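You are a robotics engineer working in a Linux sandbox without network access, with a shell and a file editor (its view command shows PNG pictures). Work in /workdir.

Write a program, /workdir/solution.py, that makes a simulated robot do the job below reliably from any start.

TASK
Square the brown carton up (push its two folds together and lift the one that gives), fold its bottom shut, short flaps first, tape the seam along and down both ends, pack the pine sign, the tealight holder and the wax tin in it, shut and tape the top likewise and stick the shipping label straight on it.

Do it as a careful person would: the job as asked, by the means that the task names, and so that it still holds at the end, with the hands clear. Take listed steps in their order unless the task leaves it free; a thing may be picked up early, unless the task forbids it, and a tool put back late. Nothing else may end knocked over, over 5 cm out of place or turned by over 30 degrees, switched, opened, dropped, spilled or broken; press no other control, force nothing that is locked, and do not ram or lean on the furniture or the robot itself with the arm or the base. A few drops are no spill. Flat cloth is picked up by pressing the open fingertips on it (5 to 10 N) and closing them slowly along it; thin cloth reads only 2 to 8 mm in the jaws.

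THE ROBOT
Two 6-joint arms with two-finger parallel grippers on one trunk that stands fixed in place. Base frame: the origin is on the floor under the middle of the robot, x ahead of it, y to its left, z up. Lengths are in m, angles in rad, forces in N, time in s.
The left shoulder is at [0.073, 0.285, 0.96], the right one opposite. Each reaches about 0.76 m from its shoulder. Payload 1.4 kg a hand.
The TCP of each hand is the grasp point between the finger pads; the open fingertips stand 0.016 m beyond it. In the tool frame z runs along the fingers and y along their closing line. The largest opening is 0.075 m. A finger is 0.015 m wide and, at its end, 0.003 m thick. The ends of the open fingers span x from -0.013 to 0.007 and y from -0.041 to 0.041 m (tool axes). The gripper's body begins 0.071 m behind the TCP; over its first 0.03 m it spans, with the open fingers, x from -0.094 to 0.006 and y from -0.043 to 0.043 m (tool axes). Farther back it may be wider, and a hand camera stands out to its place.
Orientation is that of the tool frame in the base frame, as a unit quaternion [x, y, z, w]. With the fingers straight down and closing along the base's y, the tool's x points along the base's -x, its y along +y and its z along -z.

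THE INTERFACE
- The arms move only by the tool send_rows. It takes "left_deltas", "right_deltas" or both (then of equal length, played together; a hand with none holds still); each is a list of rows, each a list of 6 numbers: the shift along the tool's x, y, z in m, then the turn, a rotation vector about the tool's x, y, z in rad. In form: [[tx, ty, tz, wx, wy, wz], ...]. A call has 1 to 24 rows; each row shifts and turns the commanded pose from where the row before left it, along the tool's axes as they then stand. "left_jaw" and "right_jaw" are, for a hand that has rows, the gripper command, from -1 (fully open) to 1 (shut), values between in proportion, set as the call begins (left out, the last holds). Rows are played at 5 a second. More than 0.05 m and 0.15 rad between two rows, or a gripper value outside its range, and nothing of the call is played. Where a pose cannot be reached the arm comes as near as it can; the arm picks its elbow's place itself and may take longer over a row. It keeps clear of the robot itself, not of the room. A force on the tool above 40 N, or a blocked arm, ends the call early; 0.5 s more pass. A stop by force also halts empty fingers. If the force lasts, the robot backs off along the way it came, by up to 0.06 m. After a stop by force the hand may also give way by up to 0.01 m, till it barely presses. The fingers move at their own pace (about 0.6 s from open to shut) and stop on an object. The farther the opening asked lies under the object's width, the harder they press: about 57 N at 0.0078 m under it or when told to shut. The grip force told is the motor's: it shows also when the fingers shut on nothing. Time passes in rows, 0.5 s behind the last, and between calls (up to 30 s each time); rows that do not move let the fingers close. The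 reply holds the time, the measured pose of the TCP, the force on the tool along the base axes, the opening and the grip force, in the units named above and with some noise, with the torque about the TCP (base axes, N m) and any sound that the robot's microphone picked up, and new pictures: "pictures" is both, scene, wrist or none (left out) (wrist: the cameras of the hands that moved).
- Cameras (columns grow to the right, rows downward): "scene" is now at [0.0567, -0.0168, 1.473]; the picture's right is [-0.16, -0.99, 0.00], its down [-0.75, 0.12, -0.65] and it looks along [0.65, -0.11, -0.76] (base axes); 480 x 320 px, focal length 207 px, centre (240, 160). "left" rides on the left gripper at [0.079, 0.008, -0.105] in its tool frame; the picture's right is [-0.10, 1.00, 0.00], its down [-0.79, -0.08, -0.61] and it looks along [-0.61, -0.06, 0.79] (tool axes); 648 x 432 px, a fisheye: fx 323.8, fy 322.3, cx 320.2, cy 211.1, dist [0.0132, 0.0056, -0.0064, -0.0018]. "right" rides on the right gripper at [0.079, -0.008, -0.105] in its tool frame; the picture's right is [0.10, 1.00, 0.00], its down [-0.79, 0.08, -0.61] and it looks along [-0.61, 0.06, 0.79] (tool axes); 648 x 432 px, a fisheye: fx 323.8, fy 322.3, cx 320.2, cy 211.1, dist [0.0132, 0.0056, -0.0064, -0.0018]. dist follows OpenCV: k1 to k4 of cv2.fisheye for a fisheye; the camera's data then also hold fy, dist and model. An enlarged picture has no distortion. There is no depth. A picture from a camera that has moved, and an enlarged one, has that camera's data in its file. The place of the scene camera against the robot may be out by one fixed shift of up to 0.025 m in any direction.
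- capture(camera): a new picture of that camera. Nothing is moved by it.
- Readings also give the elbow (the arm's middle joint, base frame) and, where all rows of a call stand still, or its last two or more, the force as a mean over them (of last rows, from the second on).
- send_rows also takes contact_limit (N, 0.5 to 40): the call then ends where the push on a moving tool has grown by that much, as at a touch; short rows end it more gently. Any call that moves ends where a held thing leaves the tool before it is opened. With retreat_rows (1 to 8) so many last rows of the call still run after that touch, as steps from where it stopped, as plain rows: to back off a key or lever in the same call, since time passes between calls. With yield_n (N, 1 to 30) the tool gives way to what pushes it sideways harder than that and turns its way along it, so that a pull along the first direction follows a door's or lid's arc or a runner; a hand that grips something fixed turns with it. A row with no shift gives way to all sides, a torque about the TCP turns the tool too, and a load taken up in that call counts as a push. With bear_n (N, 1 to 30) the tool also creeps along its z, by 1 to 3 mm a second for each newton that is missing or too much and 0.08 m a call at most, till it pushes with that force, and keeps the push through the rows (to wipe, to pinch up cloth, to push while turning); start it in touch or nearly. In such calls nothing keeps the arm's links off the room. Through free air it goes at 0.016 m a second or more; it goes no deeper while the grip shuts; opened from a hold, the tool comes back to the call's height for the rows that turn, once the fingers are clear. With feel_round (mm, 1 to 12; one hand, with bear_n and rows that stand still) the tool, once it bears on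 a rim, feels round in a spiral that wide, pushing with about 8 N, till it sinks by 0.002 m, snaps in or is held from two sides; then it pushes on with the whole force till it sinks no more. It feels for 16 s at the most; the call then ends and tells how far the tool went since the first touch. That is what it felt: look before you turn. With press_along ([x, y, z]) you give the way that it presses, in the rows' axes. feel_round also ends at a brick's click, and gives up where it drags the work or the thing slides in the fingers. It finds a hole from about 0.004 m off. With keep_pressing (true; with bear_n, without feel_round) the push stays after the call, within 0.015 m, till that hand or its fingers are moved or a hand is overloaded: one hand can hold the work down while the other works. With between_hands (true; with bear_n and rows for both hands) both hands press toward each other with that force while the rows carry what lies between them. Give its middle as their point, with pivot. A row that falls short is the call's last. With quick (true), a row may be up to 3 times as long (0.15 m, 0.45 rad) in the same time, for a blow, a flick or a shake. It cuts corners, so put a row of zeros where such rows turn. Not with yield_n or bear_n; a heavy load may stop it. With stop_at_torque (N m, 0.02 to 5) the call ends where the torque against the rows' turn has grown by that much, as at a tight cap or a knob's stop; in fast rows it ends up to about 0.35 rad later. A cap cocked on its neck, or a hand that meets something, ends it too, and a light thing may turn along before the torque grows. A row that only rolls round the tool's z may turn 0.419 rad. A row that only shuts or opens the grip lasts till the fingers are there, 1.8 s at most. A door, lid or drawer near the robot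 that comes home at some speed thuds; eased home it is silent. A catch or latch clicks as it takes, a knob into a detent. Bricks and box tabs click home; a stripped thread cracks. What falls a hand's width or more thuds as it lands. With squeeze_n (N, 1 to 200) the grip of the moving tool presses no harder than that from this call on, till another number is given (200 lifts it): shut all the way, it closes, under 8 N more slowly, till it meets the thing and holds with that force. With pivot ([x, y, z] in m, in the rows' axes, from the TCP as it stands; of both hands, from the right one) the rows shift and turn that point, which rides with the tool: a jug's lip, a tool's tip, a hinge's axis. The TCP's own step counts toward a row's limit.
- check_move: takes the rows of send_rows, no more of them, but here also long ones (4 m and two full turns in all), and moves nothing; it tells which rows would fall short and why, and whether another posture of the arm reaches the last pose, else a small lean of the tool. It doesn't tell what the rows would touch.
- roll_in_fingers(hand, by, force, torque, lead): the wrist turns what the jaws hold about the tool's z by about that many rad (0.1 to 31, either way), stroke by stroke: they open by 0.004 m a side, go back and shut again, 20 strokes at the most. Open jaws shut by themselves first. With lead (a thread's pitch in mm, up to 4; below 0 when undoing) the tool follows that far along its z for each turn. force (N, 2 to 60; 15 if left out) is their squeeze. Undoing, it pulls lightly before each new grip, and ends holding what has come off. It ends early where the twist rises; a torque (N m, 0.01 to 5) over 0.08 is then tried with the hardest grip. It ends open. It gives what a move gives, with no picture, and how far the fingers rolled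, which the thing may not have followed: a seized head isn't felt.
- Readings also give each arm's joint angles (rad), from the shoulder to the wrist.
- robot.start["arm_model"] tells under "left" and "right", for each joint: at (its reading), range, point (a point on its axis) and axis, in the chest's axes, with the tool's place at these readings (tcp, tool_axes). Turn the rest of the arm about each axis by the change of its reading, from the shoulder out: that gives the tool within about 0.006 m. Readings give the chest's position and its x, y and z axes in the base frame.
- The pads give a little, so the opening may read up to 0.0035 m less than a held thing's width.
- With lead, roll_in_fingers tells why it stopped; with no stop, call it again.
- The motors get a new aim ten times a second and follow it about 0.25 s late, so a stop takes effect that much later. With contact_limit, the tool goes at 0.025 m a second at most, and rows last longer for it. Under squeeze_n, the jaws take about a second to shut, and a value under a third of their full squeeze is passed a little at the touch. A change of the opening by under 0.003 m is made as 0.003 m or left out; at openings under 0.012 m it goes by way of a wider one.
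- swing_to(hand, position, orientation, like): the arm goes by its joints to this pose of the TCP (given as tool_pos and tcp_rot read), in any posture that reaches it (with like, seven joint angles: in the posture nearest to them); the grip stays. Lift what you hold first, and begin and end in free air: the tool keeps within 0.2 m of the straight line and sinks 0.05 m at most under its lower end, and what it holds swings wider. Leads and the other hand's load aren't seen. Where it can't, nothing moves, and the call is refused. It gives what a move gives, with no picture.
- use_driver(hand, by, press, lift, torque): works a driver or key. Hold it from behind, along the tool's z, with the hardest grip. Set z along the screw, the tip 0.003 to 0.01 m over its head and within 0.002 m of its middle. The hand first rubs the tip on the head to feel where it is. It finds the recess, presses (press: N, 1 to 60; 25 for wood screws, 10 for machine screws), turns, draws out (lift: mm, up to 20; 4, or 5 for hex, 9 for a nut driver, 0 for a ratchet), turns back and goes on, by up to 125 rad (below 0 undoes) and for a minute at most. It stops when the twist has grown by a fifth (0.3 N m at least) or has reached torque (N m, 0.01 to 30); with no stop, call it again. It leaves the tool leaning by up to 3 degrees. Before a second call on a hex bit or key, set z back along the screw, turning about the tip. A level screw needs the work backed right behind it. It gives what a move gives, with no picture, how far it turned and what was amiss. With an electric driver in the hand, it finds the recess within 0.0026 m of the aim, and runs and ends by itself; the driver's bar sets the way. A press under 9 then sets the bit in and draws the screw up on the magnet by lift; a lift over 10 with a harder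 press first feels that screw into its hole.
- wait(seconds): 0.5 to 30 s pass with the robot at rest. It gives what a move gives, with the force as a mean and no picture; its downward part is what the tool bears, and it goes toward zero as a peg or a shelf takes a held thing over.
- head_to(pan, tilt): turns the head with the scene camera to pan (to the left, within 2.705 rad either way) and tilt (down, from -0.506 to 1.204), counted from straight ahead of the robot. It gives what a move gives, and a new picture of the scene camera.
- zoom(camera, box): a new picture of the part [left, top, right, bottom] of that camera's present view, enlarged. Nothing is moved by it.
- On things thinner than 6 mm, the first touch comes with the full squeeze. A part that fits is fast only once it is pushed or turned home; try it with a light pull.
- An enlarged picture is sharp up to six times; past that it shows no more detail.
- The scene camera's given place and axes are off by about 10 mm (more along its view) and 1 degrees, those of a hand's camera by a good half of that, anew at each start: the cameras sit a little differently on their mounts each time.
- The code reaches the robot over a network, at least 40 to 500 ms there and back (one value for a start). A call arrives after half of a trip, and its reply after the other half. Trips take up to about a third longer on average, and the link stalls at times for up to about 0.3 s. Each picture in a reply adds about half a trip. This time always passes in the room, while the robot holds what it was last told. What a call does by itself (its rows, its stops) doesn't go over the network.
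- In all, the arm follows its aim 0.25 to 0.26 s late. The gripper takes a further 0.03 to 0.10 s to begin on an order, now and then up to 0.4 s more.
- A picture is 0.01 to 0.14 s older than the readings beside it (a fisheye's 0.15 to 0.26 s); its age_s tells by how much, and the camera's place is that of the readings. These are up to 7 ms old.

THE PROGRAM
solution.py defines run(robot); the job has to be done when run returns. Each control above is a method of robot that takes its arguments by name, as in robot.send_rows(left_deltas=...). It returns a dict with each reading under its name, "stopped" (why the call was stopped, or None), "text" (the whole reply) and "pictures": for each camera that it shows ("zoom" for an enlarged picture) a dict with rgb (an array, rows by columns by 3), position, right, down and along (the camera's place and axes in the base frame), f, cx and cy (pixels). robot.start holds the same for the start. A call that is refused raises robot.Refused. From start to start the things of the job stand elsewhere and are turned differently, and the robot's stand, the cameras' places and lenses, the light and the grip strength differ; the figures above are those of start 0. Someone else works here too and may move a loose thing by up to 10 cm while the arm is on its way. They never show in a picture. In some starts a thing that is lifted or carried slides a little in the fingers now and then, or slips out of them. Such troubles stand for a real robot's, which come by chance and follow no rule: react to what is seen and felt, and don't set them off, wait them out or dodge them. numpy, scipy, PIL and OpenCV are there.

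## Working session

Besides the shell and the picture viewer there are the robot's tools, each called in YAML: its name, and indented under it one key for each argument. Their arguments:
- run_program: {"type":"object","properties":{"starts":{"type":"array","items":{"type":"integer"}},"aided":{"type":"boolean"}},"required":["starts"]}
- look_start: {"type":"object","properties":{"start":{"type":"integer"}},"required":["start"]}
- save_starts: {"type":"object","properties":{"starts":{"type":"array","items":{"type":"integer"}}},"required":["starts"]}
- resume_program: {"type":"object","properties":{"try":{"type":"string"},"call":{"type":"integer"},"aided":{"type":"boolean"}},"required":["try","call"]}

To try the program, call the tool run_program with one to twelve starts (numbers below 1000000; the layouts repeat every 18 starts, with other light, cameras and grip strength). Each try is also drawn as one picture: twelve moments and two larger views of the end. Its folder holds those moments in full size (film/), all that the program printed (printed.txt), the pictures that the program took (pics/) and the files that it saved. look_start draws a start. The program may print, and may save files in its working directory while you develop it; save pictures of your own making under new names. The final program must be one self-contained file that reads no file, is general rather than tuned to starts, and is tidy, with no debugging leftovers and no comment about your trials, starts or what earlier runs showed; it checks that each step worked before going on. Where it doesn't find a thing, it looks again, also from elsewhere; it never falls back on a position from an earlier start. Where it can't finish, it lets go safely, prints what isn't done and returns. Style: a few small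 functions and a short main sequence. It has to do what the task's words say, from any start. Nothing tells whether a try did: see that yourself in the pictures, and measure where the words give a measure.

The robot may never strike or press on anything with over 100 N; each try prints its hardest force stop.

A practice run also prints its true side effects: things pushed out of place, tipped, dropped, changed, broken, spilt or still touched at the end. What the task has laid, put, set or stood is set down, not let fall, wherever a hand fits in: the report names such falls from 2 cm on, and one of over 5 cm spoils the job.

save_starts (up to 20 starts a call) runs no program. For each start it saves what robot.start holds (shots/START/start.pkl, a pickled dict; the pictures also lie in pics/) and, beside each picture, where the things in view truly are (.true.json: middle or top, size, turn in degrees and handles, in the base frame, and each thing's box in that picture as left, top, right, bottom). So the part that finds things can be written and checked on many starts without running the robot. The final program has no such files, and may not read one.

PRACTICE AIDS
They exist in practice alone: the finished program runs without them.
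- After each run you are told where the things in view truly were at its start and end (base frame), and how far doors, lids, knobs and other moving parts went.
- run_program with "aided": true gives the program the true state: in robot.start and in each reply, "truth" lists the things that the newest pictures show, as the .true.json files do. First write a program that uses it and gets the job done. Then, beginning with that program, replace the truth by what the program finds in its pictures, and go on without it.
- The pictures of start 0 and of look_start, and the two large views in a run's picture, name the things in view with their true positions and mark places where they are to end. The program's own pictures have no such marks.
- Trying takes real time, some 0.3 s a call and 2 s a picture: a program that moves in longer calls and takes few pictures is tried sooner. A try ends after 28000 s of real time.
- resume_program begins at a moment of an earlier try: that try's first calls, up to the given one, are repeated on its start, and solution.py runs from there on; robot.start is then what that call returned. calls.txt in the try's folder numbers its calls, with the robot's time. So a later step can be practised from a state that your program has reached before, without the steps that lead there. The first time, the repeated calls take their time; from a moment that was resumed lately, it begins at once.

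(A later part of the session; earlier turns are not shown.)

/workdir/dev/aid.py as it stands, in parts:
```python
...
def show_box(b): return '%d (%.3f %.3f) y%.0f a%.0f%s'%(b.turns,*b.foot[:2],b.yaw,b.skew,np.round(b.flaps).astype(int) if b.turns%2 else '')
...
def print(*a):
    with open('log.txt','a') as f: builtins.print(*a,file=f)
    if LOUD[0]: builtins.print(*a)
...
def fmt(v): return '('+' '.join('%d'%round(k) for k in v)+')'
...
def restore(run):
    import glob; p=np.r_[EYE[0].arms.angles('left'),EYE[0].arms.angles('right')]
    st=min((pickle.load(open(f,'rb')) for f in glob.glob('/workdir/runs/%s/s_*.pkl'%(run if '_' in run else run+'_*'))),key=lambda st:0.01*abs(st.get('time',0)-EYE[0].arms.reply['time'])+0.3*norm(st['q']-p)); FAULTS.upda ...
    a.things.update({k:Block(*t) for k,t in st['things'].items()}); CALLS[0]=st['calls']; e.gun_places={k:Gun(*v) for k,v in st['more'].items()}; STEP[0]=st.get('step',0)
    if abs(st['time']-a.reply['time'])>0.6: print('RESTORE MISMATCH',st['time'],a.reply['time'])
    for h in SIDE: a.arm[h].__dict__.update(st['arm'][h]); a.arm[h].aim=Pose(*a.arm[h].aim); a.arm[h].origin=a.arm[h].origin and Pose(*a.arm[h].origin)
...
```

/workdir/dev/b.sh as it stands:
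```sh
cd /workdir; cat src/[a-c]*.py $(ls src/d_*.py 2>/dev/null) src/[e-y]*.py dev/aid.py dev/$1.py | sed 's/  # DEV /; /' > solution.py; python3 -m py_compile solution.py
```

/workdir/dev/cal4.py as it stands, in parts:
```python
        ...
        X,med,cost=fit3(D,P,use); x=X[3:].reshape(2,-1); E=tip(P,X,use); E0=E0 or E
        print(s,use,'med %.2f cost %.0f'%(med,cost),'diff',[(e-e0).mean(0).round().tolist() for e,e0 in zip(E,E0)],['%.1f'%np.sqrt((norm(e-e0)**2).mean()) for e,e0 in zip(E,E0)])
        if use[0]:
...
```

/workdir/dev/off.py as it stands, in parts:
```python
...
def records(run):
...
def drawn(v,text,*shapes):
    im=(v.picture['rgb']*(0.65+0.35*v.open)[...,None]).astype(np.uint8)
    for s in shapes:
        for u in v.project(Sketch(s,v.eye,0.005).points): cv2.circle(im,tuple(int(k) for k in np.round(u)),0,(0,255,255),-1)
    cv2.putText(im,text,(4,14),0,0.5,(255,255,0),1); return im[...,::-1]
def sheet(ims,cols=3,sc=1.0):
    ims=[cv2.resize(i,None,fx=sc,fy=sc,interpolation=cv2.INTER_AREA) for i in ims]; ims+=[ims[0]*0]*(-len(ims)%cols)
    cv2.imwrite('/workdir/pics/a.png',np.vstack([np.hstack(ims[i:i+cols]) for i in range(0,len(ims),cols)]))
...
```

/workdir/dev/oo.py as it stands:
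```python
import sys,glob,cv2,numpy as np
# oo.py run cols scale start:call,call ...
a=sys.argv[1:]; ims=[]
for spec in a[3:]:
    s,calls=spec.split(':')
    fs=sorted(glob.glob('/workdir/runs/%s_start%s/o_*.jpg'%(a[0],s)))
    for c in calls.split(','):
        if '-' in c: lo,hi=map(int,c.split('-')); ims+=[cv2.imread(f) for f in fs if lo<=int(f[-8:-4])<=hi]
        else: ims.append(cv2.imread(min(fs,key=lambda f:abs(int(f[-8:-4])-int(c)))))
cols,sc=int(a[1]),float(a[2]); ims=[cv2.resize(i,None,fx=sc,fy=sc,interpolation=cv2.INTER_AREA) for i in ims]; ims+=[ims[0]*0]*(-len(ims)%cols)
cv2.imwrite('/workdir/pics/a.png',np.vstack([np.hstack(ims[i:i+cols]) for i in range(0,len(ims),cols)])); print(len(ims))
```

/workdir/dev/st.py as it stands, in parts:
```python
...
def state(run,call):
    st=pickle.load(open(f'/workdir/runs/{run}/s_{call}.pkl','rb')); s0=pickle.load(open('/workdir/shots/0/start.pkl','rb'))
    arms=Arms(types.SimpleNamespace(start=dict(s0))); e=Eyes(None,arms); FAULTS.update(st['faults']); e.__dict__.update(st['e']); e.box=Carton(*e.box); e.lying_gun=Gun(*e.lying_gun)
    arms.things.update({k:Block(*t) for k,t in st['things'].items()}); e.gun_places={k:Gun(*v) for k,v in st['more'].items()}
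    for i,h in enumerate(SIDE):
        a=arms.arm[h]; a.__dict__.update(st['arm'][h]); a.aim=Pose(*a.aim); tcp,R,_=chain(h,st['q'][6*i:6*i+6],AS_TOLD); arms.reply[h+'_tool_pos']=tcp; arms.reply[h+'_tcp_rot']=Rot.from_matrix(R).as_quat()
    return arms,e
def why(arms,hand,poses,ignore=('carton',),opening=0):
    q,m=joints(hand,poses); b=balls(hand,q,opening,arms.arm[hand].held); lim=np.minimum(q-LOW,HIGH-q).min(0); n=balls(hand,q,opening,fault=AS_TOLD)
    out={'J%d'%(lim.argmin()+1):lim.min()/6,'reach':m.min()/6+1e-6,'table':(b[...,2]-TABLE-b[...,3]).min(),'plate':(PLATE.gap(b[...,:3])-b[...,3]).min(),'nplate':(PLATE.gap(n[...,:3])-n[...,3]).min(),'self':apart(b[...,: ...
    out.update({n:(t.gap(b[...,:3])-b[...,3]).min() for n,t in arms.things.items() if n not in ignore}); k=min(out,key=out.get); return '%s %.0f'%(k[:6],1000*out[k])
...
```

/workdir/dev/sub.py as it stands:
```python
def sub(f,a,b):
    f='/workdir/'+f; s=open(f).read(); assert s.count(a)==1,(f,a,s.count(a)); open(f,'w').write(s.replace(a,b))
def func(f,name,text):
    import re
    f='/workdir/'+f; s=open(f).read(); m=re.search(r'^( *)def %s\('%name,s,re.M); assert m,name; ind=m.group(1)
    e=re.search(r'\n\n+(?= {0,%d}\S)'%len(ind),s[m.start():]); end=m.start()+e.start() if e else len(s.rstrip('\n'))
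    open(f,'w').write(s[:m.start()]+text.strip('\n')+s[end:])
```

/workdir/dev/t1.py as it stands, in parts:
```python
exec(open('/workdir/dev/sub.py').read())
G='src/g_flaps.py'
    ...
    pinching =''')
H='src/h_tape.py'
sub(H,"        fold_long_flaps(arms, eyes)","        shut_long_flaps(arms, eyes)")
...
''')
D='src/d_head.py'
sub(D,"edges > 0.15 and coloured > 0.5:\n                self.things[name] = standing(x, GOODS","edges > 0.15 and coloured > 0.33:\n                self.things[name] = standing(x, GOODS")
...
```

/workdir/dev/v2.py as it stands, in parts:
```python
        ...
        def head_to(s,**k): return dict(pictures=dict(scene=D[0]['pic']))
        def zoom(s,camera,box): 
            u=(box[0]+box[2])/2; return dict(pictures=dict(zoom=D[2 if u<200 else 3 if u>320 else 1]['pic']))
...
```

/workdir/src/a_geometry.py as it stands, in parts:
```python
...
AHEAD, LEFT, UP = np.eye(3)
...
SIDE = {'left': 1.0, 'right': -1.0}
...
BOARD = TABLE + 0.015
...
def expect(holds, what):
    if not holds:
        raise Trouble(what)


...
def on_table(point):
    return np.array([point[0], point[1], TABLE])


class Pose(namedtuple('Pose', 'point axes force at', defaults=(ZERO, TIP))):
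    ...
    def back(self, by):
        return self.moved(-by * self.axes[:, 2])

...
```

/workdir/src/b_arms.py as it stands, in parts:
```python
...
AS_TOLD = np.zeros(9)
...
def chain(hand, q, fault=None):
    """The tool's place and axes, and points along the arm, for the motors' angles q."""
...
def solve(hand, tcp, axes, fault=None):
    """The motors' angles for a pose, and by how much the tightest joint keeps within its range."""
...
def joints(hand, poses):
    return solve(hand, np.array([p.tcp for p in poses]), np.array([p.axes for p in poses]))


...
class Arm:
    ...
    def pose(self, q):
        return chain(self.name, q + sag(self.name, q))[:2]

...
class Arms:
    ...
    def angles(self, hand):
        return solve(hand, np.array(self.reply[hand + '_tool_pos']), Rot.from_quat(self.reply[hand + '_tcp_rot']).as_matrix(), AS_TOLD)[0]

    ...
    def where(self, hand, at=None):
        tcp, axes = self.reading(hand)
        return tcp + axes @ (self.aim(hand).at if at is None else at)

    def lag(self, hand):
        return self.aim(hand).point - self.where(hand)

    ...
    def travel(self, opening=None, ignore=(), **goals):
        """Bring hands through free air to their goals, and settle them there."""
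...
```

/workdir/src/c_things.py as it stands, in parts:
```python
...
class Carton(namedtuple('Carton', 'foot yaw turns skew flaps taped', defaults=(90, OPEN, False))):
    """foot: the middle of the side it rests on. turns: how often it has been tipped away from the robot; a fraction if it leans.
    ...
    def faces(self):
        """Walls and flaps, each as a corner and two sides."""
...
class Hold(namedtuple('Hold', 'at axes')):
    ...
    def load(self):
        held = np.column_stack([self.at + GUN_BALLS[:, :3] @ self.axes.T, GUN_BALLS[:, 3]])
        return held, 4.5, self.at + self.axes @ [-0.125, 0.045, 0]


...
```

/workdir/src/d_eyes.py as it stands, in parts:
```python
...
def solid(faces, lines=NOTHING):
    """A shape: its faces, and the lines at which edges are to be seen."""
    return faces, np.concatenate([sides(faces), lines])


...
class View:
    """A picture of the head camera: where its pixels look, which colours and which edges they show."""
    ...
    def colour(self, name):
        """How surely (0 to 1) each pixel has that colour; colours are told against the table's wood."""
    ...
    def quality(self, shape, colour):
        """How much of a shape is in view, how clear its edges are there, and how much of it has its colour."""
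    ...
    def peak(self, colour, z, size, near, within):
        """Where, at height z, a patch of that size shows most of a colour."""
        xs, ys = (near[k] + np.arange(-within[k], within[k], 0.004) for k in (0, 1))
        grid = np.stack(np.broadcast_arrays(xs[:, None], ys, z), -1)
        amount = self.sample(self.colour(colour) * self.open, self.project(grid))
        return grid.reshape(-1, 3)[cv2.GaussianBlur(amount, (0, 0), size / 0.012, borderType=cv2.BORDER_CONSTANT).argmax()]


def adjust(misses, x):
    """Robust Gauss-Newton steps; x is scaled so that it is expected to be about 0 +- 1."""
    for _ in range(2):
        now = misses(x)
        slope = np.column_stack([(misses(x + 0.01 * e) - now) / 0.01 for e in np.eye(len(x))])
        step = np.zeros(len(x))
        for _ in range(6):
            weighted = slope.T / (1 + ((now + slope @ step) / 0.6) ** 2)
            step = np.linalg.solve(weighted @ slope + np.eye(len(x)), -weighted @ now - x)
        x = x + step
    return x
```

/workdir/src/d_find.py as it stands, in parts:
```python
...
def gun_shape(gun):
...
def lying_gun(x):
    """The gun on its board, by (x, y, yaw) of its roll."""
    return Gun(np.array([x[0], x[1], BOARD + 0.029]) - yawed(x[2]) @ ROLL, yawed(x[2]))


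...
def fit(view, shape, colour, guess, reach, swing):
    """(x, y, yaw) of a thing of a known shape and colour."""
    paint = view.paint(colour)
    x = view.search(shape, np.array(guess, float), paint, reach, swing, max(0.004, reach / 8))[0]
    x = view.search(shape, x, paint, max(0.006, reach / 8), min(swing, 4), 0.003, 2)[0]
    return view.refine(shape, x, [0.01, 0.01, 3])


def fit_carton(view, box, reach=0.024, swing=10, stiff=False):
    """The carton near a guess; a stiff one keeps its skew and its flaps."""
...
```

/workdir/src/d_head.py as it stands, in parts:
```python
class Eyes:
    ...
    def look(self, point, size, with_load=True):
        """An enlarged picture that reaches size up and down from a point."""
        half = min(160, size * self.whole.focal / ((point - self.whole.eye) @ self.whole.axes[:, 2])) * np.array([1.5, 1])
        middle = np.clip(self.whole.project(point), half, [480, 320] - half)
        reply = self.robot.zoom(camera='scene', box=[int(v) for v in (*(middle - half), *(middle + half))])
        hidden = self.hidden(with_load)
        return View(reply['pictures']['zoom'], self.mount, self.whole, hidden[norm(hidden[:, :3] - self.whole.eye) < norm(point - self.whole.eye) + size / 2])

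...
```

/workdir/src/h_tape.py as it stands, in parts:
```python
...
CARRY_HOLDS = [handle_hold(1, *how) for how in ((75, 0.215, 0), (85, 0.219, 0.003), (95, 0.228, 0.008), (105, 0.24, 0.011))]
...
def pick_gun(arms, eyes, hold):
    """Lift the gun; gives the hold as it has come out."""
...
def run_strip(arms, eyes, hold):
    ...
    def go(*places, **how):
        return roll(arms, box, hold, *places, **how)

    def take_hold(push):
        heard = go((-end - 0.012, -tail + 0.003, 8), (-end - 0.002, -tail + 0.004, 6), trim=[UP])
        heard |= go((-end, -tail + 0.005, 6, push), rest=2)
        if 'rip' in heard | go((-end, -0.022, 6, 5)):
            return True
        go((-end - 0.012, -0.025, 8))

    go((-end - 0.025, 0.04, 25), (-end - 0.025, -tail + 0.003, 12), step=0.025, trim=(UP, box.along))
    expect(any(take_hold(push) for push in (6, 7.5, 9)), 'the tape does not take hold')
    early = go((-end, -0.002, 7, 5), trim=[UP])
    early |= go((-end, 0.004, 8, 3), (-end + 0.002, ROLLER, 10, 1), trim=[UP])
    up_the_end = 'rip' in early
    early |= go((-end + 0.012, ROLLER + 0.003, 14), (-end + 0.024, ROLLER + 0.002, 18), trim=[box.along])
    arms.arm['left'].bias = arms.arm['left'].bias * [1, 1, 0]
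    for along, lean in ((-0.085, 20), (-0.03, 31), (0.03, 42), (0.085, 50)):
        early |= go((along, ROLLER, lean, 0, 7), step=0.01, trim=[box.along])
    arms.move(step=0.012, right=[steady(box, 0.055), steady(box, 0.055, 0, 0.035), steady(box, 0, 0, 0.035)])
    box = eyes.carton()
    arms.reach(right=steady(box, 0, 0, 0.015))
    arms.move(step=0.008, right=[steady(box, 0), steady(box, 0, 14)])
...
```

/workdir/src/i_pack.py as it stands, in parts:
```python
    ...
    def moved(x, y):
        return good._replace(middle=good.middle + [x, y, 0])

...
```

save_starts:
  starts: [160,161,162,163,164,165,166,167,168,169,170,171,172,173,174,175,176,177,178,179]

```text
shots/160: start.pkl, pics/000_scene.true.json, pics/000_right.true.json, pics/000_left.true.json
shots/161: start.pkl, pics/000_scene.true.json, pics/000_right.true.json, pics/000_left.true.json
shots/162: start.pkl, pics/000_scene.true.json, pics/000_right.true.json, pics/000_left.true.json
shots/163: start.pkl, pics/000_scene.true.json, pics/000_right.true.json, pics/000_left.true.json
shots/164: start.pkl, pics/000_scene.true.json, pics/000_right.true.json, pics/000_left.true.json
shots/165: start.pkl, pics/000_scene.true.json, pics/000_right.true.json, pics/000_left.true.json
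shots/166: start.pkl, pics/000_scene.true.json, pics/000_right.true.json, pics/000_left.true.json
shots/167: start.pkl, pics/000_scene.true.json, pics/000_right.true.json, pics/000_left.true.json
shots/168: start.pkl, pics/000_scene.true.json, pics/000_right.true.json, pics/000_left.true.json
shots/169: start.pkl, pics/000_scene.true.json, pics/000_right.true.json, pics/000_left.true.json
shots/170: start.pkl, pics/000_scene.true.json, pics/000_right.true.json, pics/000_left.true.json
shots/171: start.pkl, pics/000_scene.true.json, pics/000_right.true.json, pics/000_left.true.json
shots/172: start.pkl, pics/000_scene.true.json, pics/000_right.true.json, pics/000_left.true.json
shots/173: start.pkl, pics/000_scene.true.json, pics/000_right.true.json, pics/000_left.true.json
shots/174: start.pkl, pics/000_scene.true.json, pics/000_right.true.json, pics/000_left.true.json
shots/175: start.pkl, pics/000_scene.true.json, pics/000_right.true.json, pics/000_left.true.json
shots/176: start.pkl, pics/000_scene.true.json, pics/000_right.true.json, pics/000_left.true.json
shots/177: start.pkl, pics/000_scene.true.json, pics/000_right.true.json, pics/000_left.true.json
shots/178: start.pkl, pics/000_scene.true.json, pics/000_right.true.json, pics/000_left.true.json
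shots/179: start.pkl, pics/000_scene.true.json, pics/000_right.true.json, pics/000_left.true.json
```

```bash
cd /workdir && cat > /tmp/t6.py <<'EOF'
import pickle,glob,numpy as np,cv2
ims=[]
for n in sorted(int(p.split('/')[1]) for p in glob.glob('shots/*')):
    if n<139: continue
    s=pickle.load(open(f'shots/{n}/start.pkl','rb')); im=s['pictures']['scene']['rgb']
    a=cv2.resize(im,(180,120),interpolation=cv2.INTER_AREA); cv2.putText(a,'%d m%d'%(n,im.mean()),(2,12),0,0.4,(255,255,0),1); ims.append(a)
ims+=[ims[0]*0]*(-len(ims)%8)
cv2.imwrite('pics/a.png',np.vstack([np.hstack(ims[i:i+8]) for i in range(0,len(ims),8)])[...,::-1])
EOF
python3 /tmp/t6.py; ls runs/204_start139/pics | head -30
```

```text
000_left.json
000_left.png
000_right.json
000_right.png
000_scene.json
000_scene.png
005_scene.json
005_scene.png
006_scene.json
006_scene.png
007_zoom.json
007_zoom.png
008_zoom.json
008_zoom.png
009_zoom.json
009_zoom.png
010_zoom.json
010_zoom.png
017_scene.json
017_scene.png
018_zoom.json
018_zoom.png
019_zoom.json
019_zoom.png
020_zoom.json
020_zoom.png
021_zoom.json
021_zoom.png
022_zoom.json
022_zoom.png
```

View /workdir/pics/a.png

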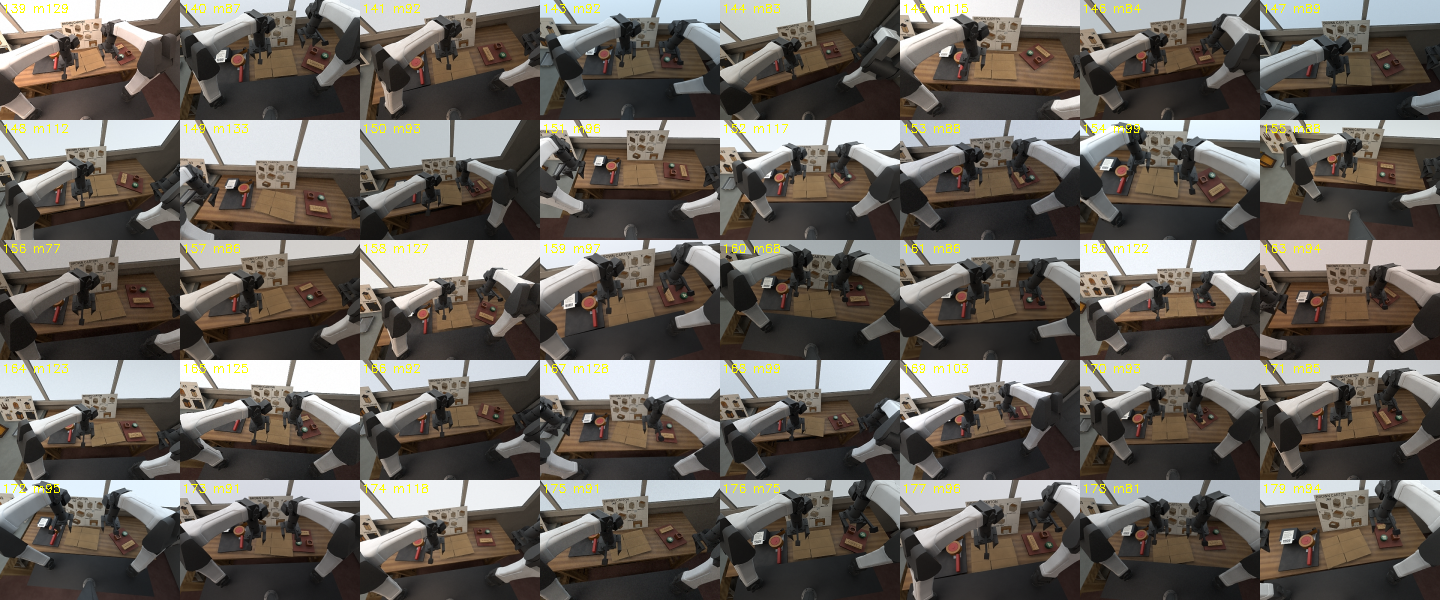

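View /workdir/runs/204_start139/pics/006_scene.png

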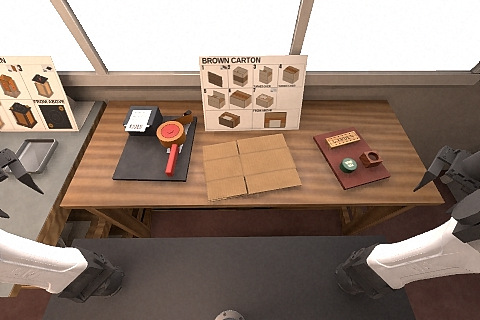

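```bash
cd /workdir && cat > /tmp/t7.py <<'EOF'
exec(open('/workdir/dev/off.py').read())
import json
rows=[]
for run in sorted(glob.glob('runs/204_start*')+glob.glob('runs/188_start*')):
    f=open(run+'/data.pkl','rb'); fr=[]
    while True:
        try: d=pickle.load(f)
        except EOFError: break
        im=cv2.imdecode(d['pic']['rgb'],1); fr.append(((im[...,0]>250)&(im[...,2]<200)).mean())
    print(run[5:],np.round(np.percentile(fr,[50,90,100]),3),end='; ')
print()
out=[]
for n in sorted(int(p.split('/')[1]) for p in glob.glob('shots/*')):
    s=pickle.load(open(f'shots/{n}/start.pkl','rb')); v=View(s['pictures']['scene']); im=v.picture['rgb']
    out.append((round(float(np.exp(v.wood[0]))),n,[int(s['pictures'][h]['rgb'].mean()) for h in SIDE]))
print(sorted(out))
print(json.load(open('runs/204_start139/pics/007_zoom.json')),json.load(open('runs/204_start139/pics/006_scene.json')))
EOF
python3 /tmp/t7.py
```

```text
188_start101 [0. 0. 0.]; 188_start104 [0. 0. 0.]; 188_start108 [0. 0. 0.]; 188_start109 [0. 0. 0.]; 188_start110 [0. 0. 0.]; 188_start111 [0. 0. 0.]; 188_start112 [0. 0. 0.]; 188_start113 [0. 0. 0.]; 188_start114 [0.    0.    0.002]; 188_start115 [0. 0. 0.]; 188_start116 [0. 0. 0.]; 188_start117 [0. 0. 0.]; 204_start122 [0. 0. 0.]; 204_start123 [0. 0. 0.]; 204_start129 [0. 0. 0.]; 204_start130 [0. 0. 0.]; 204_start133 [0. 0. 0.]; 204_start134 [0. 0. 0.]; 204_start135 [0. 0. 0.]; 204_start136 [0. 0. 0.]; 204_start137 [0. 0. 0.]; 204_start138 [0. 0. 0.]; 204_start139 [0.294 0.332 0.349]; 204_start142 [0. 0. 0.]; 
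[(54, 3, [67, 69]), (59, 160, [78, 66]), (59, 178, [75, 63]), (65, 15, [63, 83]), (65, 147, [86, 63]), (65, 156, [72, 54]), (66, 176, [59, 59]), (68, 170, [84, 74]), (69, 5, [71, 73]), (69, 8, [70, 63]), (69, 161, [78, 73]), (70, 9, [68, 87]), (70, 141, [79, 69]), (70, 143, [79, 74]), (71, 177, [70, 71]), (73, 144, [62, 44]), (74, 140, [68, 73]), (74, 163, [68, 74]), (74, 171, [68, 63]), (75, 16, [71, 86]), (75, 17, [70, 89]), (75, 159, [71, 76]), (76, 12, [73, 60]), (79, 153, [64, 87]), (80, 11, [78, 46]), (80, 150, [65, 62]), (80, 158, [69, 65]), (81, 179, [72, 82]), (82, 157, [74, 66]), (83, 1, [65, 59]), (84, 146, [66, 73]), (85, 10, [70, 65]), (85, 173, [64, 71]), (86, 175, [75, 45]), (87, 152, [75, 72]), (87, 155, [72, 60]), (90, 14, [75, 75]), (90, 168, [71, 55]), (91, 2, [68, 45]), (91, 6, [66, 74]), (93, 149, [68, 61]), (93, 166, [63, 46]), (96, 0, [64, 51]), (96, 4, [64, 46]), (97, 13, [56, 58]), (97, 148, [54, 41]), (97, 164, [69, 52]), (99, 165, [77, 65]), (99, 174, [67, 59]), (102, 151, [58, 55]), (103, 7, [67, 56]), (103, 154, [63, 82]), (103, 172, [79, 84]), (106, 162, [63, 87]), (106, 169, [64, 71]), (107, 167, [76, 67]), (108, 145, [67, 52]), (142, 139, [74, 74])]
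{'position': [0.0453, 0.0001, 1.459], 'right': [0.0001, -1.0, 0.0], 'down': [-0.8416, -0.0001, -0.5401], 'along': [0.5401, 0.0, -0.8416], 'f': 563.6, 'cx': 504.5, 'cy': 172.3, 'age_s': 0.027} {'position': [0.0453, 0.0001, 1.459], 'right': [0.0001, -1.0, 0.0], 'down': [-0.8416, -0.0001, -0.5401], 'along': [0.5401, 0.0, -0.8416], 'f': 206.7, 'cx': 240.0, 'cy': 160.0, 'age_s': 0.04}
```

save_starts:
  starts: [180,181,182,183,184,185,186,187,188,189,190,191,192,193,194,195,196,197,198,199]

```text
shots/180: start.pkl, pics/000_scene.true.json, pics/000_right.true.json, pics/000_left.true.json
shots/181: start.pkl, pics/000_scene.true.json, pics/000_right.true.json, pics/000_left.true.json
shots/182: start.pkl, pics/000_scene.true.json, pics/000_right.true.json, pics/000_left.true.json
shots/183: start.pkl, pics/000_scene.true.json, pics/000_right.true.json, pics/000_left.true.json
shots/184: start.pkl, pics/000_scene.true.json, pics/000_right.true.json, pics/000_left.true.json
shots/185: start.pkl, pics/000_scene.true.json, pics/000_right.true.json, pics/000_left.true.json
shots/186: start.pkl, pics/000_scene.true.json, pics/000_right.true.json, pics/000_left.true.json
shots/187: start.pkl, pics/000_scene.true.json, pics/000_right.true.json, pics/000_left.true.json
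shots/188: start.pkl, pics/000_scene.true.json, pics/000_right.true.json, pics/000_left.true.json
shots/189: start.pkl, pics/000_scene.true.json, pics/000_right.true.json, pics/000_left.true.json
shots/190: start.pkl, pics/000_scene.true.json, pics/000_right.true.json, pics/000_left.true.json
shots/191: start.pkl, pics/000_scene.true.json, pics/000_right.true.json, pics/000_left.true.json
shots/192: start.pkl, pics/000_scene.true.json, pics/000_right.true.json, pics/000_left.true.json
shots/193: start.pkl, pics/000_scene.true.json, pics/000_right.true.json, pics/000_left.true.json
shots/194: start.pkl, pics/000_scene.true.json, pics/000_right.true.json, pics/000_left.true.json
shots/195: start.pkl, pics/000_scene.true.json, pics/000_right.true.json, pics/000_left.true.json
shots/196: start.pkl, pics/000_scene.true.json, pics/000_right.true.json, pics/000_left.true.json
shots/197: start.pkl, pics/000_scene.true.json, pics/000_right.true.json, pics/000_left.true.json
shots/198: start.pkl, pics/000_scene.true.json, pics/000_right.true.json, pics/000_left.true.json
shots/199: start.pkl, pics/000_scene.true.json, pics/000_right.true.json, pics/000_left.true.json
```

save_starts:
  starts: [200,201,202,203,204,205,206,207,208,209,210,211,212,213,214,215,216,217,218,219]

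```text
shots/200: start.pkl, pics/000_scene.true.json, pics/000_right.true.json, pics/000_left.true.json
shots/201: start.pkl, pics/000_scene.true.json, pics/000_right.true.json, pics/000_left.true.json
shots/202: start.pkl, pics/000_scene.true.json, pics/000_right.true.json, pics/000_left.true.json
shots/203: start.pkl, pics/000_scene.true.json, pics/000_right.true.json, pics/000_left.true.json
shots/204: start.pkl, pics/000_scene.true.json, pics/000_right.true.json, pics/000_left.true.json
shots/205: start.pkl, pics/000_scene.true.json, pics/000_right.true.json, pics/000_left.true.json
shots/206: start.pkl, pics/000_scene.true.json, pics/000_right.true.json, pics/000_left.true.json
shots/207: start.pkl, pics/000_scene.true.json, pics/000_right.true.json, pics/000_left.true.json
shots/208: start.pkl, pics/000_scene.true.json, pics/000_right.true.json, pics/000_left.true.json
shots/209: start.pkl, pics/000_scene.true.json, pics/000_right.true.json, pics/000_left.true.json
shots/210: start.pkl, pics/000_scene.true.json, pics/000_right.true.json, pics/000_left.true.json
shots/211: start.pkl, pics/000_scene.true.json, pics/000_right.true.json, pics/000_left.true.json
shots/212: start.pkl, pics/000_scene.true.json, pics/000_right.true.json, pics/000_left.true.json
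shots/213: start.pkl, pics/000_scene.true.json, pics/000_right.true.json, pics/000_left.true.json
shots/214: start.pkl, pics/000_scene.true.json, pics/000_right.true.json, pics/000_left.true.json
shots/215: start.pkl, pics/000_scene.true.json, pics/000_right.true.json, pics/000_left.true.json
shots/216: start.pkl, pics/000_scene.true.json, pics/000_right.true.json, pics/000_left.true.json
shots/217: start.pkl, pics/000_scene.true.json, pics/000_right.true.json, pics/000_left.true.json
shots/218: start.pkl, pics/000_scene.true.json, pics/000_right.true.json, pics/000_left.true.json
shots/219: start.pkl, pics/000_scene.true.json, pics/000_right.true.json, pics/000_left.true.json
```

save_starts:
  starts: [220,221,222,223,224,225,226,227,228,229,230,231,232,233,234,235,236,237,238,239]

```text
shots/220: start.pkl, pics/000_scene.true.json, pics/000_right.true.json, pics/000_left.true.json
shots/221: start.pkl, pics/000_scene.true.json, pics/000_right.true.json, pics/000_left.true.json
shots/222: start.pkl, pics/000_scene.true.json, pics/000_right.true.json, pics/000_left.true.json
shots/223: start.pkl, pics/000_scene.true.json, pics/000_right.true.json, pics/000_left.true.json
shots/224: start.pkl, pics/000_scene.true.json, pics/000_right.true.json, pics/000_left.true.json
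shots/225: start.pkl, pics/000_scene.true.json, pics/000_right.true.json, pics/000_left.true.json
shots/226: start.pkl, pics/000_scene.true.json, pics/000_right.true.json, pics/000_left.true.json
shots/227: start.pkl, pics/000_scene.true.json, pics/000_right.true.json, pics/000_left.true.json
shots/228: start.pkl, pics/000_scene.true.json, pics/000_right.true.json, pics/000_left.true.json
shots/229: start.pkl, pics/000_scene.true.json, pics/000_right.true.json, pics/000_left.true.json
shots/230: start.pkl, pics/000_scene.true.json, pics/000_right.true.json, pics/000_left.true.json
shots/231: start.pkl, pics/000_scene.true.json, pics/000_right.true.json, pics/000_left.true.json
shots/232: start.pkl, pics/000_scene.true.json, pics/000_right.true.json, pics/000_left.true.json
shots/233: start.pkl, pics/000_scene.true.json, pics/000_right.true.json, pics/000_left.true.json
shots/234: start.pkl, pics/000_scene.true.json, pics/000_right.true.json, pics/000_left.true.json
shots/235: start.pkl, pics/000_scene.true.json, pics/000_right.true.json, pics/000_left.true.json
shots/236: start.pkl, pics/000_scene.true.json, pics/000_right.true.json, pics/000_left.true.json
shots/237: start.pkl, pics/000_scene.true.json, pics/000_right.true.json, pics/000_left.true.json
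shots/238: start.pkl, pics/000_scene.true.json, pics/000_right.true.json, pics/000_left.true.json
shots/239: start.pkl, pics/000_scene.true.json, pics/000_right.true.json, pics/000_left.true.json
```

```bash
cd /workdir && cat > /tmp/t8.py <<'EOF'
exec(open('/workdir/dev/off.py').read())
rows=[]
def stats(im):
    g=im.astype(np.float32).mean(2); lap=np.abs(cv2.Laplacian(g,cv2.CV_32F)); gr=np.hypot(*np.gradient(cv2.GaussianBlur(g,(0,0),1.5)))
    return g.mean(),np.median(lap),np.percentile(lap,99)/np.percentile(gr,99)
pics={int(p.split('/')[1]):pickle.load(open(p+'/start.pkl','rb'))['pictures'] for p in glob.glob('shots/*')}
for p in glob.glob('runs/*_start1[0-3]?/pics/000_scene.png'):
    n=int(p.split('start')[1][:3])
    if n not in pics and int(p.split('/')[1][:3]) in (188,194,200,204): pics[n]={c:dict(__import__('json').load(open(p.replace('scene.png',c+'.json'))),rgb=cv2.imread(p.replace('scene',c))[...,::-1]) for c in ('scene','left','right')}
for n,P in pics.items():
    P['scene']['position']=np.array(P['scene']['position']); v=View(P['scene']); rows.append([n,np.exp(v.wood[0]),*v.wood[1:],*stats(P['scene']['rgb'])[1:],*stats(P['left']['rgb']),*stats(P['right']['rgb'])])
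R=np.array(rows); print(len(R))
for k,name in enumerate('wood red yel noise sharp Lm Lnoise Lsharp Rm Rnoise Rsharp'.split(),1):
    o=R[R[:,k].argsort()]; print(name,'med %.2f'%np.median(R[:,k]),' '.join('%d:%.2f'%(r[0],r[k]) for r in o[:5]),'...',' '.join('%d:%.2f'%(r[0],r[k]) for r in o[-5:]))
EOF
python3 /tmp/t8.py
```

```text
151
wood med 81.78 3:54.10 214:57.88 178:58.72 160:59.06 116:60.49 ... 167:107.29 145:107.54 204:114.43 199:122.94 139:142.37
red med 0.21 218:0.14 2:0.14 143:0.15 207:0.15 182:0.16 ... 118:0.27 230:0.27 163:0.30 139:0.30 192:0.30
yel med 0.30 207:0.25 2:0.26 143:0.26 147:0.27 177:0.27 ... 132:0.34 163:0.34 217:0.34 3:0.35 192:0.35
noise med 3.33 15:2.00 192:2.00 180:2.00 161:2.00 186:2.00 ... 162:6.00 189:6.00 175:6.33 219:6.33 212:6.33
sharp med 4.62 192:2.68 12:2.69 112:2.74 220:2.81 126:2.81 ... 139:7.42 121:7.42 209:7.53 171:7.55 137:7.75
Lm med 69.92 110:51.09 117:54.59 148:54.94 222:56.13 13:56.40 ... 215:87.70 187:91.97 201:98.30 136:99.48 213:107.70
Lnoise med 3.00 211:1.67 201:1.67 1:1.67 5:1.67 151:1.67 ... 154:5.00 195:5.33 185:5.33 236:5.33 133:5.33
Lsharp med 1.99 143:0.99 113:1.12 134:1.14 2:1.16 165:1.16 ... 141:3.54 135:3.78 16:3.90 167:4.00 213:4.44
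Rm med 65.71 148:41.48 198:42.01 220:42.11 205:43.35 144:44.68 ... 16:86.25 153:87.05 162:87.19 9:87.73 17:89.63
Rnoise med 3.00 148:1.67 184:1.67 0:1.67 208:1.67 166:1.67 ... 144:5.00 12:5.00 200:5.00 229:5.00 212:5.33
Rsharp med 2.10 216:1.07 153:1.10 183:1.18 226:1.21 0:1.22 ... 151:3.79 104:3.85 11:3.86 146:3.93 239:3.93
```

```bash
cd /workdir && cat > /tmp/e3.py <<'EOF'
exec(open('/workdir/dev/sub.py').read())
sub('src/d_eyes.py','''def adjust(misses, x):''','''def burnt(picture):
    """Whether coloured things are overexposed in a picture."""
    return ((picture['rgb'][..., 0] > 250) & (picture['rgb'][..., 2] < 200)).mean() > 0.004


def unburnt(picture, wide):
    """An overexposed enlargement dimmed to the wide picture's brightness, and with what is burnt out in it taken from there."""
    k = wide['f'] / picture['f']
    to_wide = np.column_stack([k * np.eye(2), [wide[c] - 0.5 - k * (picture[c] - 0.5) for c in ('cx', 'cy')]])
    same = cv2.warpAffine(np.float32(wide['rgb']), to_wide, (480, 320), flags=cv2.INTER_LINEAR | cv2.WARP_INVERSE_MAP)
    sound = (picture['rgb'].max(2) < 245) & (same.min(2) > 25)
    dimmed = picture['rgb'] / np.median(picture['rgb'][sound] / same[sound], 0)
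    return dict(picture, rgb=np.where(picture['rgb'] < 250, dimmed, np.maximum(dimmed, same)).clip(0, 255).astype(np.uint8))


def adjust(misses, x):''')
sub('src/d_head.py','''        reply = self.robot.zoom(camera='scene', box=[int(v) for v in (*(middle - half), *(middle + half))])
        hidden = self.hidden(with_load)
        return View(reply['pictures']['zoom'], self.mount''','''        picture = self.robot.zoom(camera='scene', box=[int(v) for v in (*(middle - half), *(middle + half))])['pictures']['zoom']
        if burnt(picture):
            picture = unburnt(picture, self.robot.capture(camera='scene')['pictures']['scene'])
        hidden = self.hidden(with_load)
        return View(picture, self.mount''')
EOF
python3 /tmp/e3.py; cat > /tmp/t9.py <<'EOF'
exec(open('/workdir/dev/off.py').read())
ims=[]
for d in records('204_start139'):
    p=d['pic']; print(d['tag'],burnt(p),end=' '); d['pic']=q=unburnt(p,d['w'].picture); v=View(q,d['mount'],d['w'],d['hidden'])
    if d['tag']=='find_carton':
        b=fit_carton(v,Carton(on_table([0.451,0.02]),9,0,2),0.11,40); print(show_box(b),np.round(v.quality(solid(b.faces()),'card'),2)); ims+=[drawn(v,'c',solid(b.faces())),cv2.cvtColor((255*v.colour('card')).astype(np.uint8),cv2.COLOR_GRAY2BGR)]
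    if d['tag']=='gun':
        shape=lambda x:gun_shape(lying_gun(x)); x=fit(v,shape,'red',[*v.peak('red',BOARD+0.055,0.075,np.array([0.56,0.31,0]),(0.28,0.28))[:2],0],0.009,180); print(x,v.quality(shape(x),'red')); ims+=[drawn(v,'g',shape(x)),cv2.cvtColor((255*v.colour('white')).astype(np.uint8),cv2.COLOR_GRAY2BGR)]
sheet(ims[-4:],4,0.7)
EOF
python3 /tmp/t9.py
```

```text
board True board True find_carton True 0 (0.454 0.037) y11 a2 [1.   0.19 0.9 ]
troubled True board True board True find_carton True 0 (0.453 0.037) y11 a2 [1.   0.19 0.9 ]
gun True [ 0.59   0.286 -0.728] (np.float32(1.0), np.float32(0.29215255), np.float64(0.9109162940093289))
troubled True 
```

View /workdir/pics/a.png

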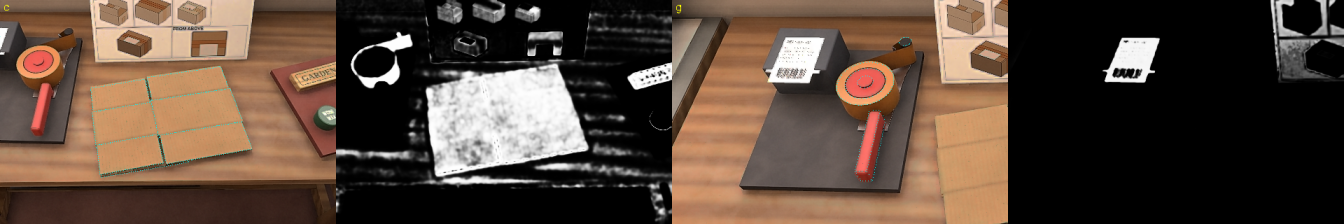

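```bash
cd /workdir && sed -n '110,118p' runs/204_start122/calls.txt | cut -c1-200; cat runs/204_start122/defl.txt; cat > /tmp/t10.py <<'EOF'
exec(open('/workdir/dev/st.py').read())
arms,e=state('204_start122',106); gun=e.lying_gun; place=e.gun_places['stand']
for i,h in enumerate(CARRY_HOLDS):
    print(i,'home',why(arms,'left',[h.pose(gun).back(b) for b in (0,0.08)],('gun','black board'),0.052),'stand',why(arms,'left',[h.pose(place).back(b) for b in (0,0.08)],('gun','black board'),0.052),joints('left',[h.pose(place)])[0].round(2),joints('left',[h.pose(gun)])[0].round(2))
EOF
python3 /tmp/t10.py; python3 dev/oo.py 204 3 1.0 133:287,309-315,380-386
```

```text
110 197.6 s send_rows
111 199.5 s send_rows
112 200.8 s send_rows
113 206.4 s send_rows
114 207.3 s send_rows
115 208.7 s send_rows
116 208.8 s zoom
117 210.5 s send_rows
118 212.1 s send_rows
19 travel left 7 0.04 0.0 17.3 [-0.01  0.03 -0.03  0.02  0.03  0.01]
84 travel right 8 0.04 0.0 15.4 [ 0.    0.05 -0.06  0.05 -0.02  0.01]
113 travel left 23 0.07 0.0 17.6 [ 0.    0.05  0.03 -0.02 -0.03  0.02]
114 travel left 24 0.07 0.0 17.7 [ 0.    0.05  0.03 -0.02 -0.03  0.01]
0 home plate -31 stand J6 9 [[ 0.46  0.17  2.55  0.47 -0.27  1.91]] [[-0.47  0.1   2.64  0.14  0.1  -0.42]]
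1 home nplate -24 stand nplate 32 [[ 0.34  0.13  2.59  0.4  -0.11  1.79]] [[-0.42  0.2   2.5   0.33  0.01 -0.38]]
2 home nplate -14 stand nplate 32 [[0.25 0.13 2.6  0.37 0.06 1.69]] [[-0.39  0.3   2.37  0.51 -0.06 -0.35]]
3 home nplate 1 stand nplate 33 [[0.18 0.17 2.62 0.32 0.24 1.62]] [[-0.37  0.41  2.27  0.66 -0.12 -0.32]]
9
```

```bash
cd /workdir && ls runs/204_start122/film; cp pics/a.png pics/b.png; python3 -c "
import cv2
im=cv2.imread('runs/204_start122/film.png'); print(im.shape); h=im.shape[0]; cv2.imwrite('pics/a.png',im[int(h*0.55):])"
```

```text
00_0s.png
01_8s.png
02_33s.png
03_53s.png
04_72s.png
05_89s.png
06_123s.png
07_147s.png
08_174s.png
09_198s.png
10_236s.png
11_261s.png
(1000, 1280, 3)
```

View /workdir/pics/a.png

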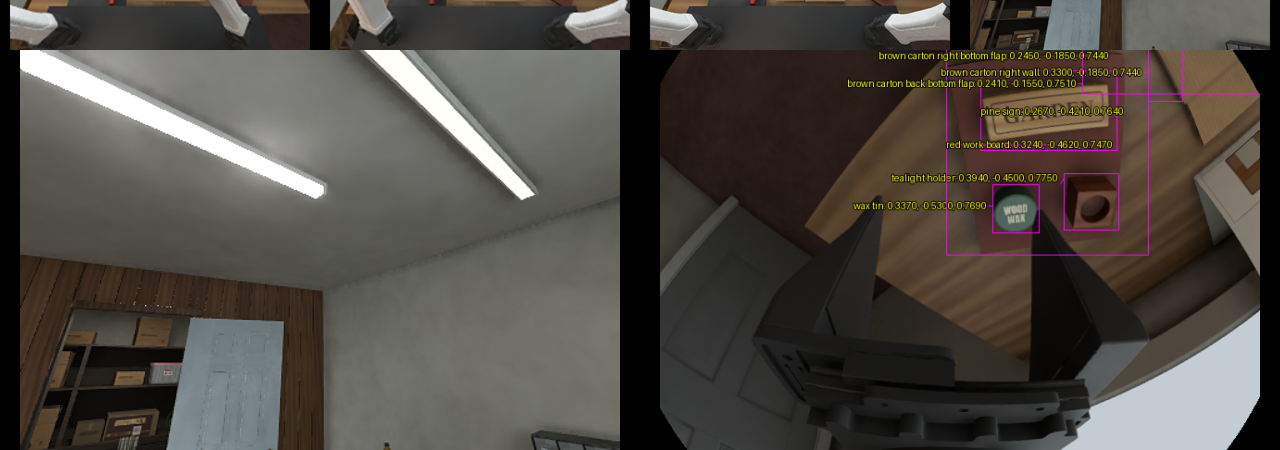

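View /workdir/pics/b.png

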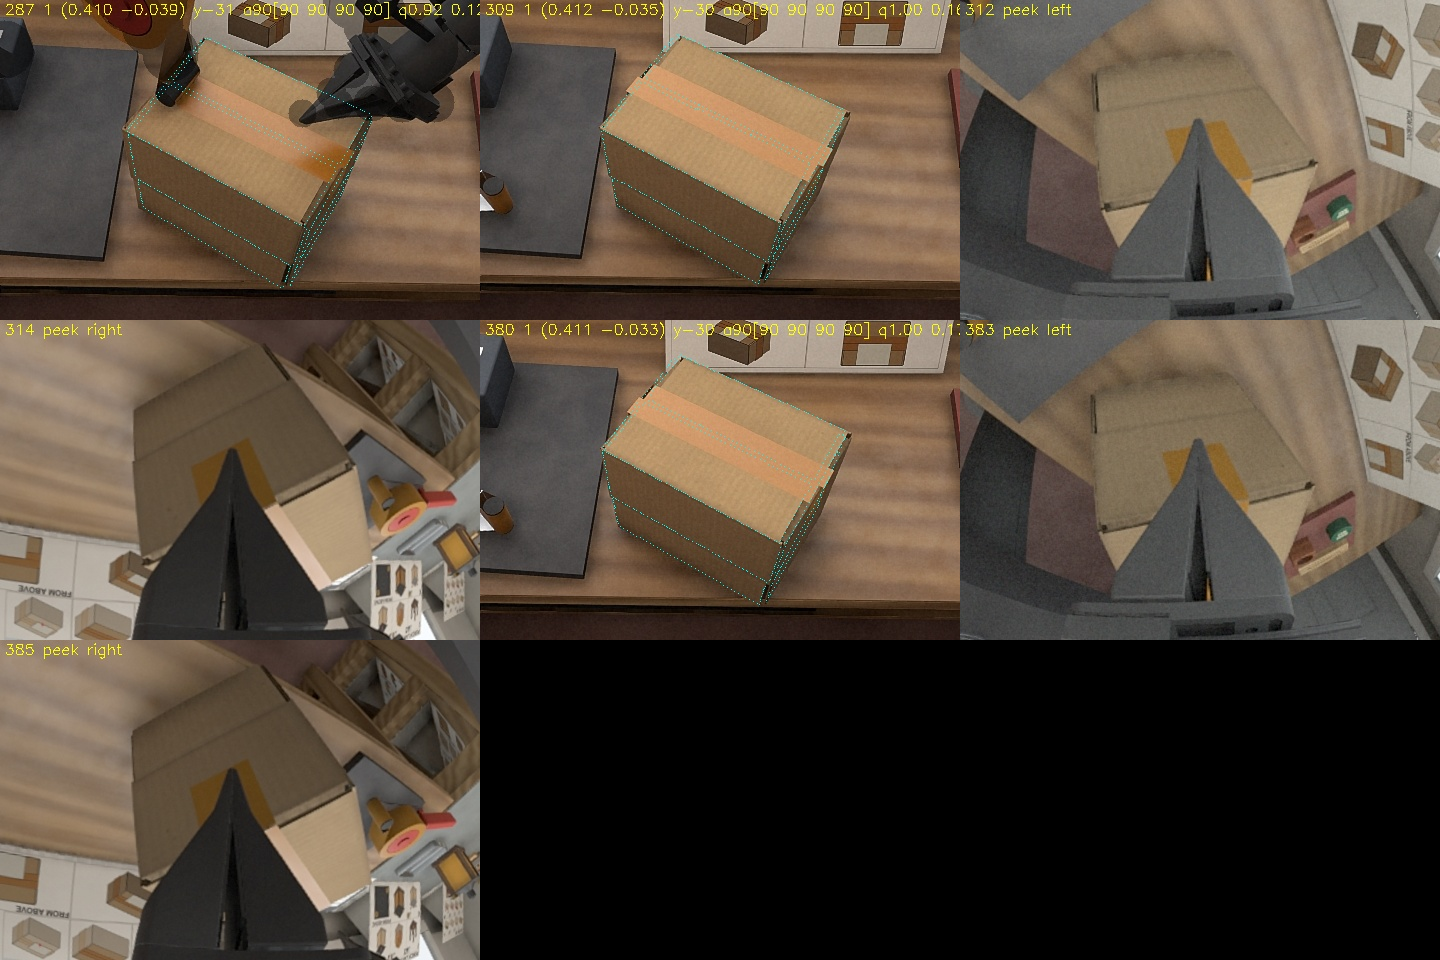

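```bash
cd /workdir && cat > /tmp/e4.py <<'EOF'
exec(open('/workdir/dev/sub.py').read())
F='src/h_tape.py'
sub(F,'''    def take_hold(push):
        heard = go((-end - 0.012, -tail + 0.003, 8), (-end - 0.002, -tail + 0.004, 6), trim=[UP])
        heard |= go((-end, -tail + 0.005, 6, push), rest=2)
        if 'rip' in heard | go((-end, -0.022, 6, 5)):
            return True
        go((-end - 0.012, -0.025, 8))

''','')
sub(F,'''    expect(any(take_hold(push) for push in (6, 7.5, 9)), 'the tape does not take hold')
''','''    touch = go((-end - 0.012, -tail + 0.003, 8), (-end - 0.002, -tail + 0.004, 6), trim=[UP])
    expect(any('rip' in touch | go((-end, -tail + 0.005, 6, push), rest=2) for push in (6, 7.5, 9)), 'the tape does not take hold')
    rising = go((-end, -0.022, 6, 5))
''')
sub(F,"up_the_end = 'rip' in early","up_the_end = 'rip' in rising | early")
EOF
python3 /tmp/e4.py; cat > dev/m3.py <<'EOF'
LOUD=[1]
def main(arms,eyes):
    restore('204_start122')
    place=eyes.gun_places['stand']; hold=pick_gun(arms,eyes,CARRY_HOLDS[3]); pose=hold.pose(place)
    def show(t):
        q=arms.angles('left'); print(t,q.round(2),(solve('left',*arms.arm['left'].command,AS_TOLD)[0]-q).round(3),fmt(arms.reply['left_force']),arms.reply['left_ft_torque'],fmt(1000*arms.lag('left')),[np.round(p,3) for p in chain('left',q)[2][3:]])
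    for h in (0.09,0.045,0.035):
        arms.travel(left=pose.moved(h*UP)); show(h)
    for i,(pan,tilt) in enumerate(((1.1,1.0),(0.7,1.1))):
        r=arms.robot.head_to(pan=pan,tilt=tilt); r=arms.robot.zoom(camera='scene',box=[120,60,420,260]); cv2.imwrite('o_%04d.jpg'%(900+i),r['pictures']['zoom']['rgb'][...,::-1])
    r=arms.robot.capture(camera='left'); cv2.imwrite('o_0902.jpg',cv2.resize(r['pictures']['left']['rgb'][...,::-1],(480,320)))
EOF
sh dev/b.sh m3
```

```text
(no output)
```

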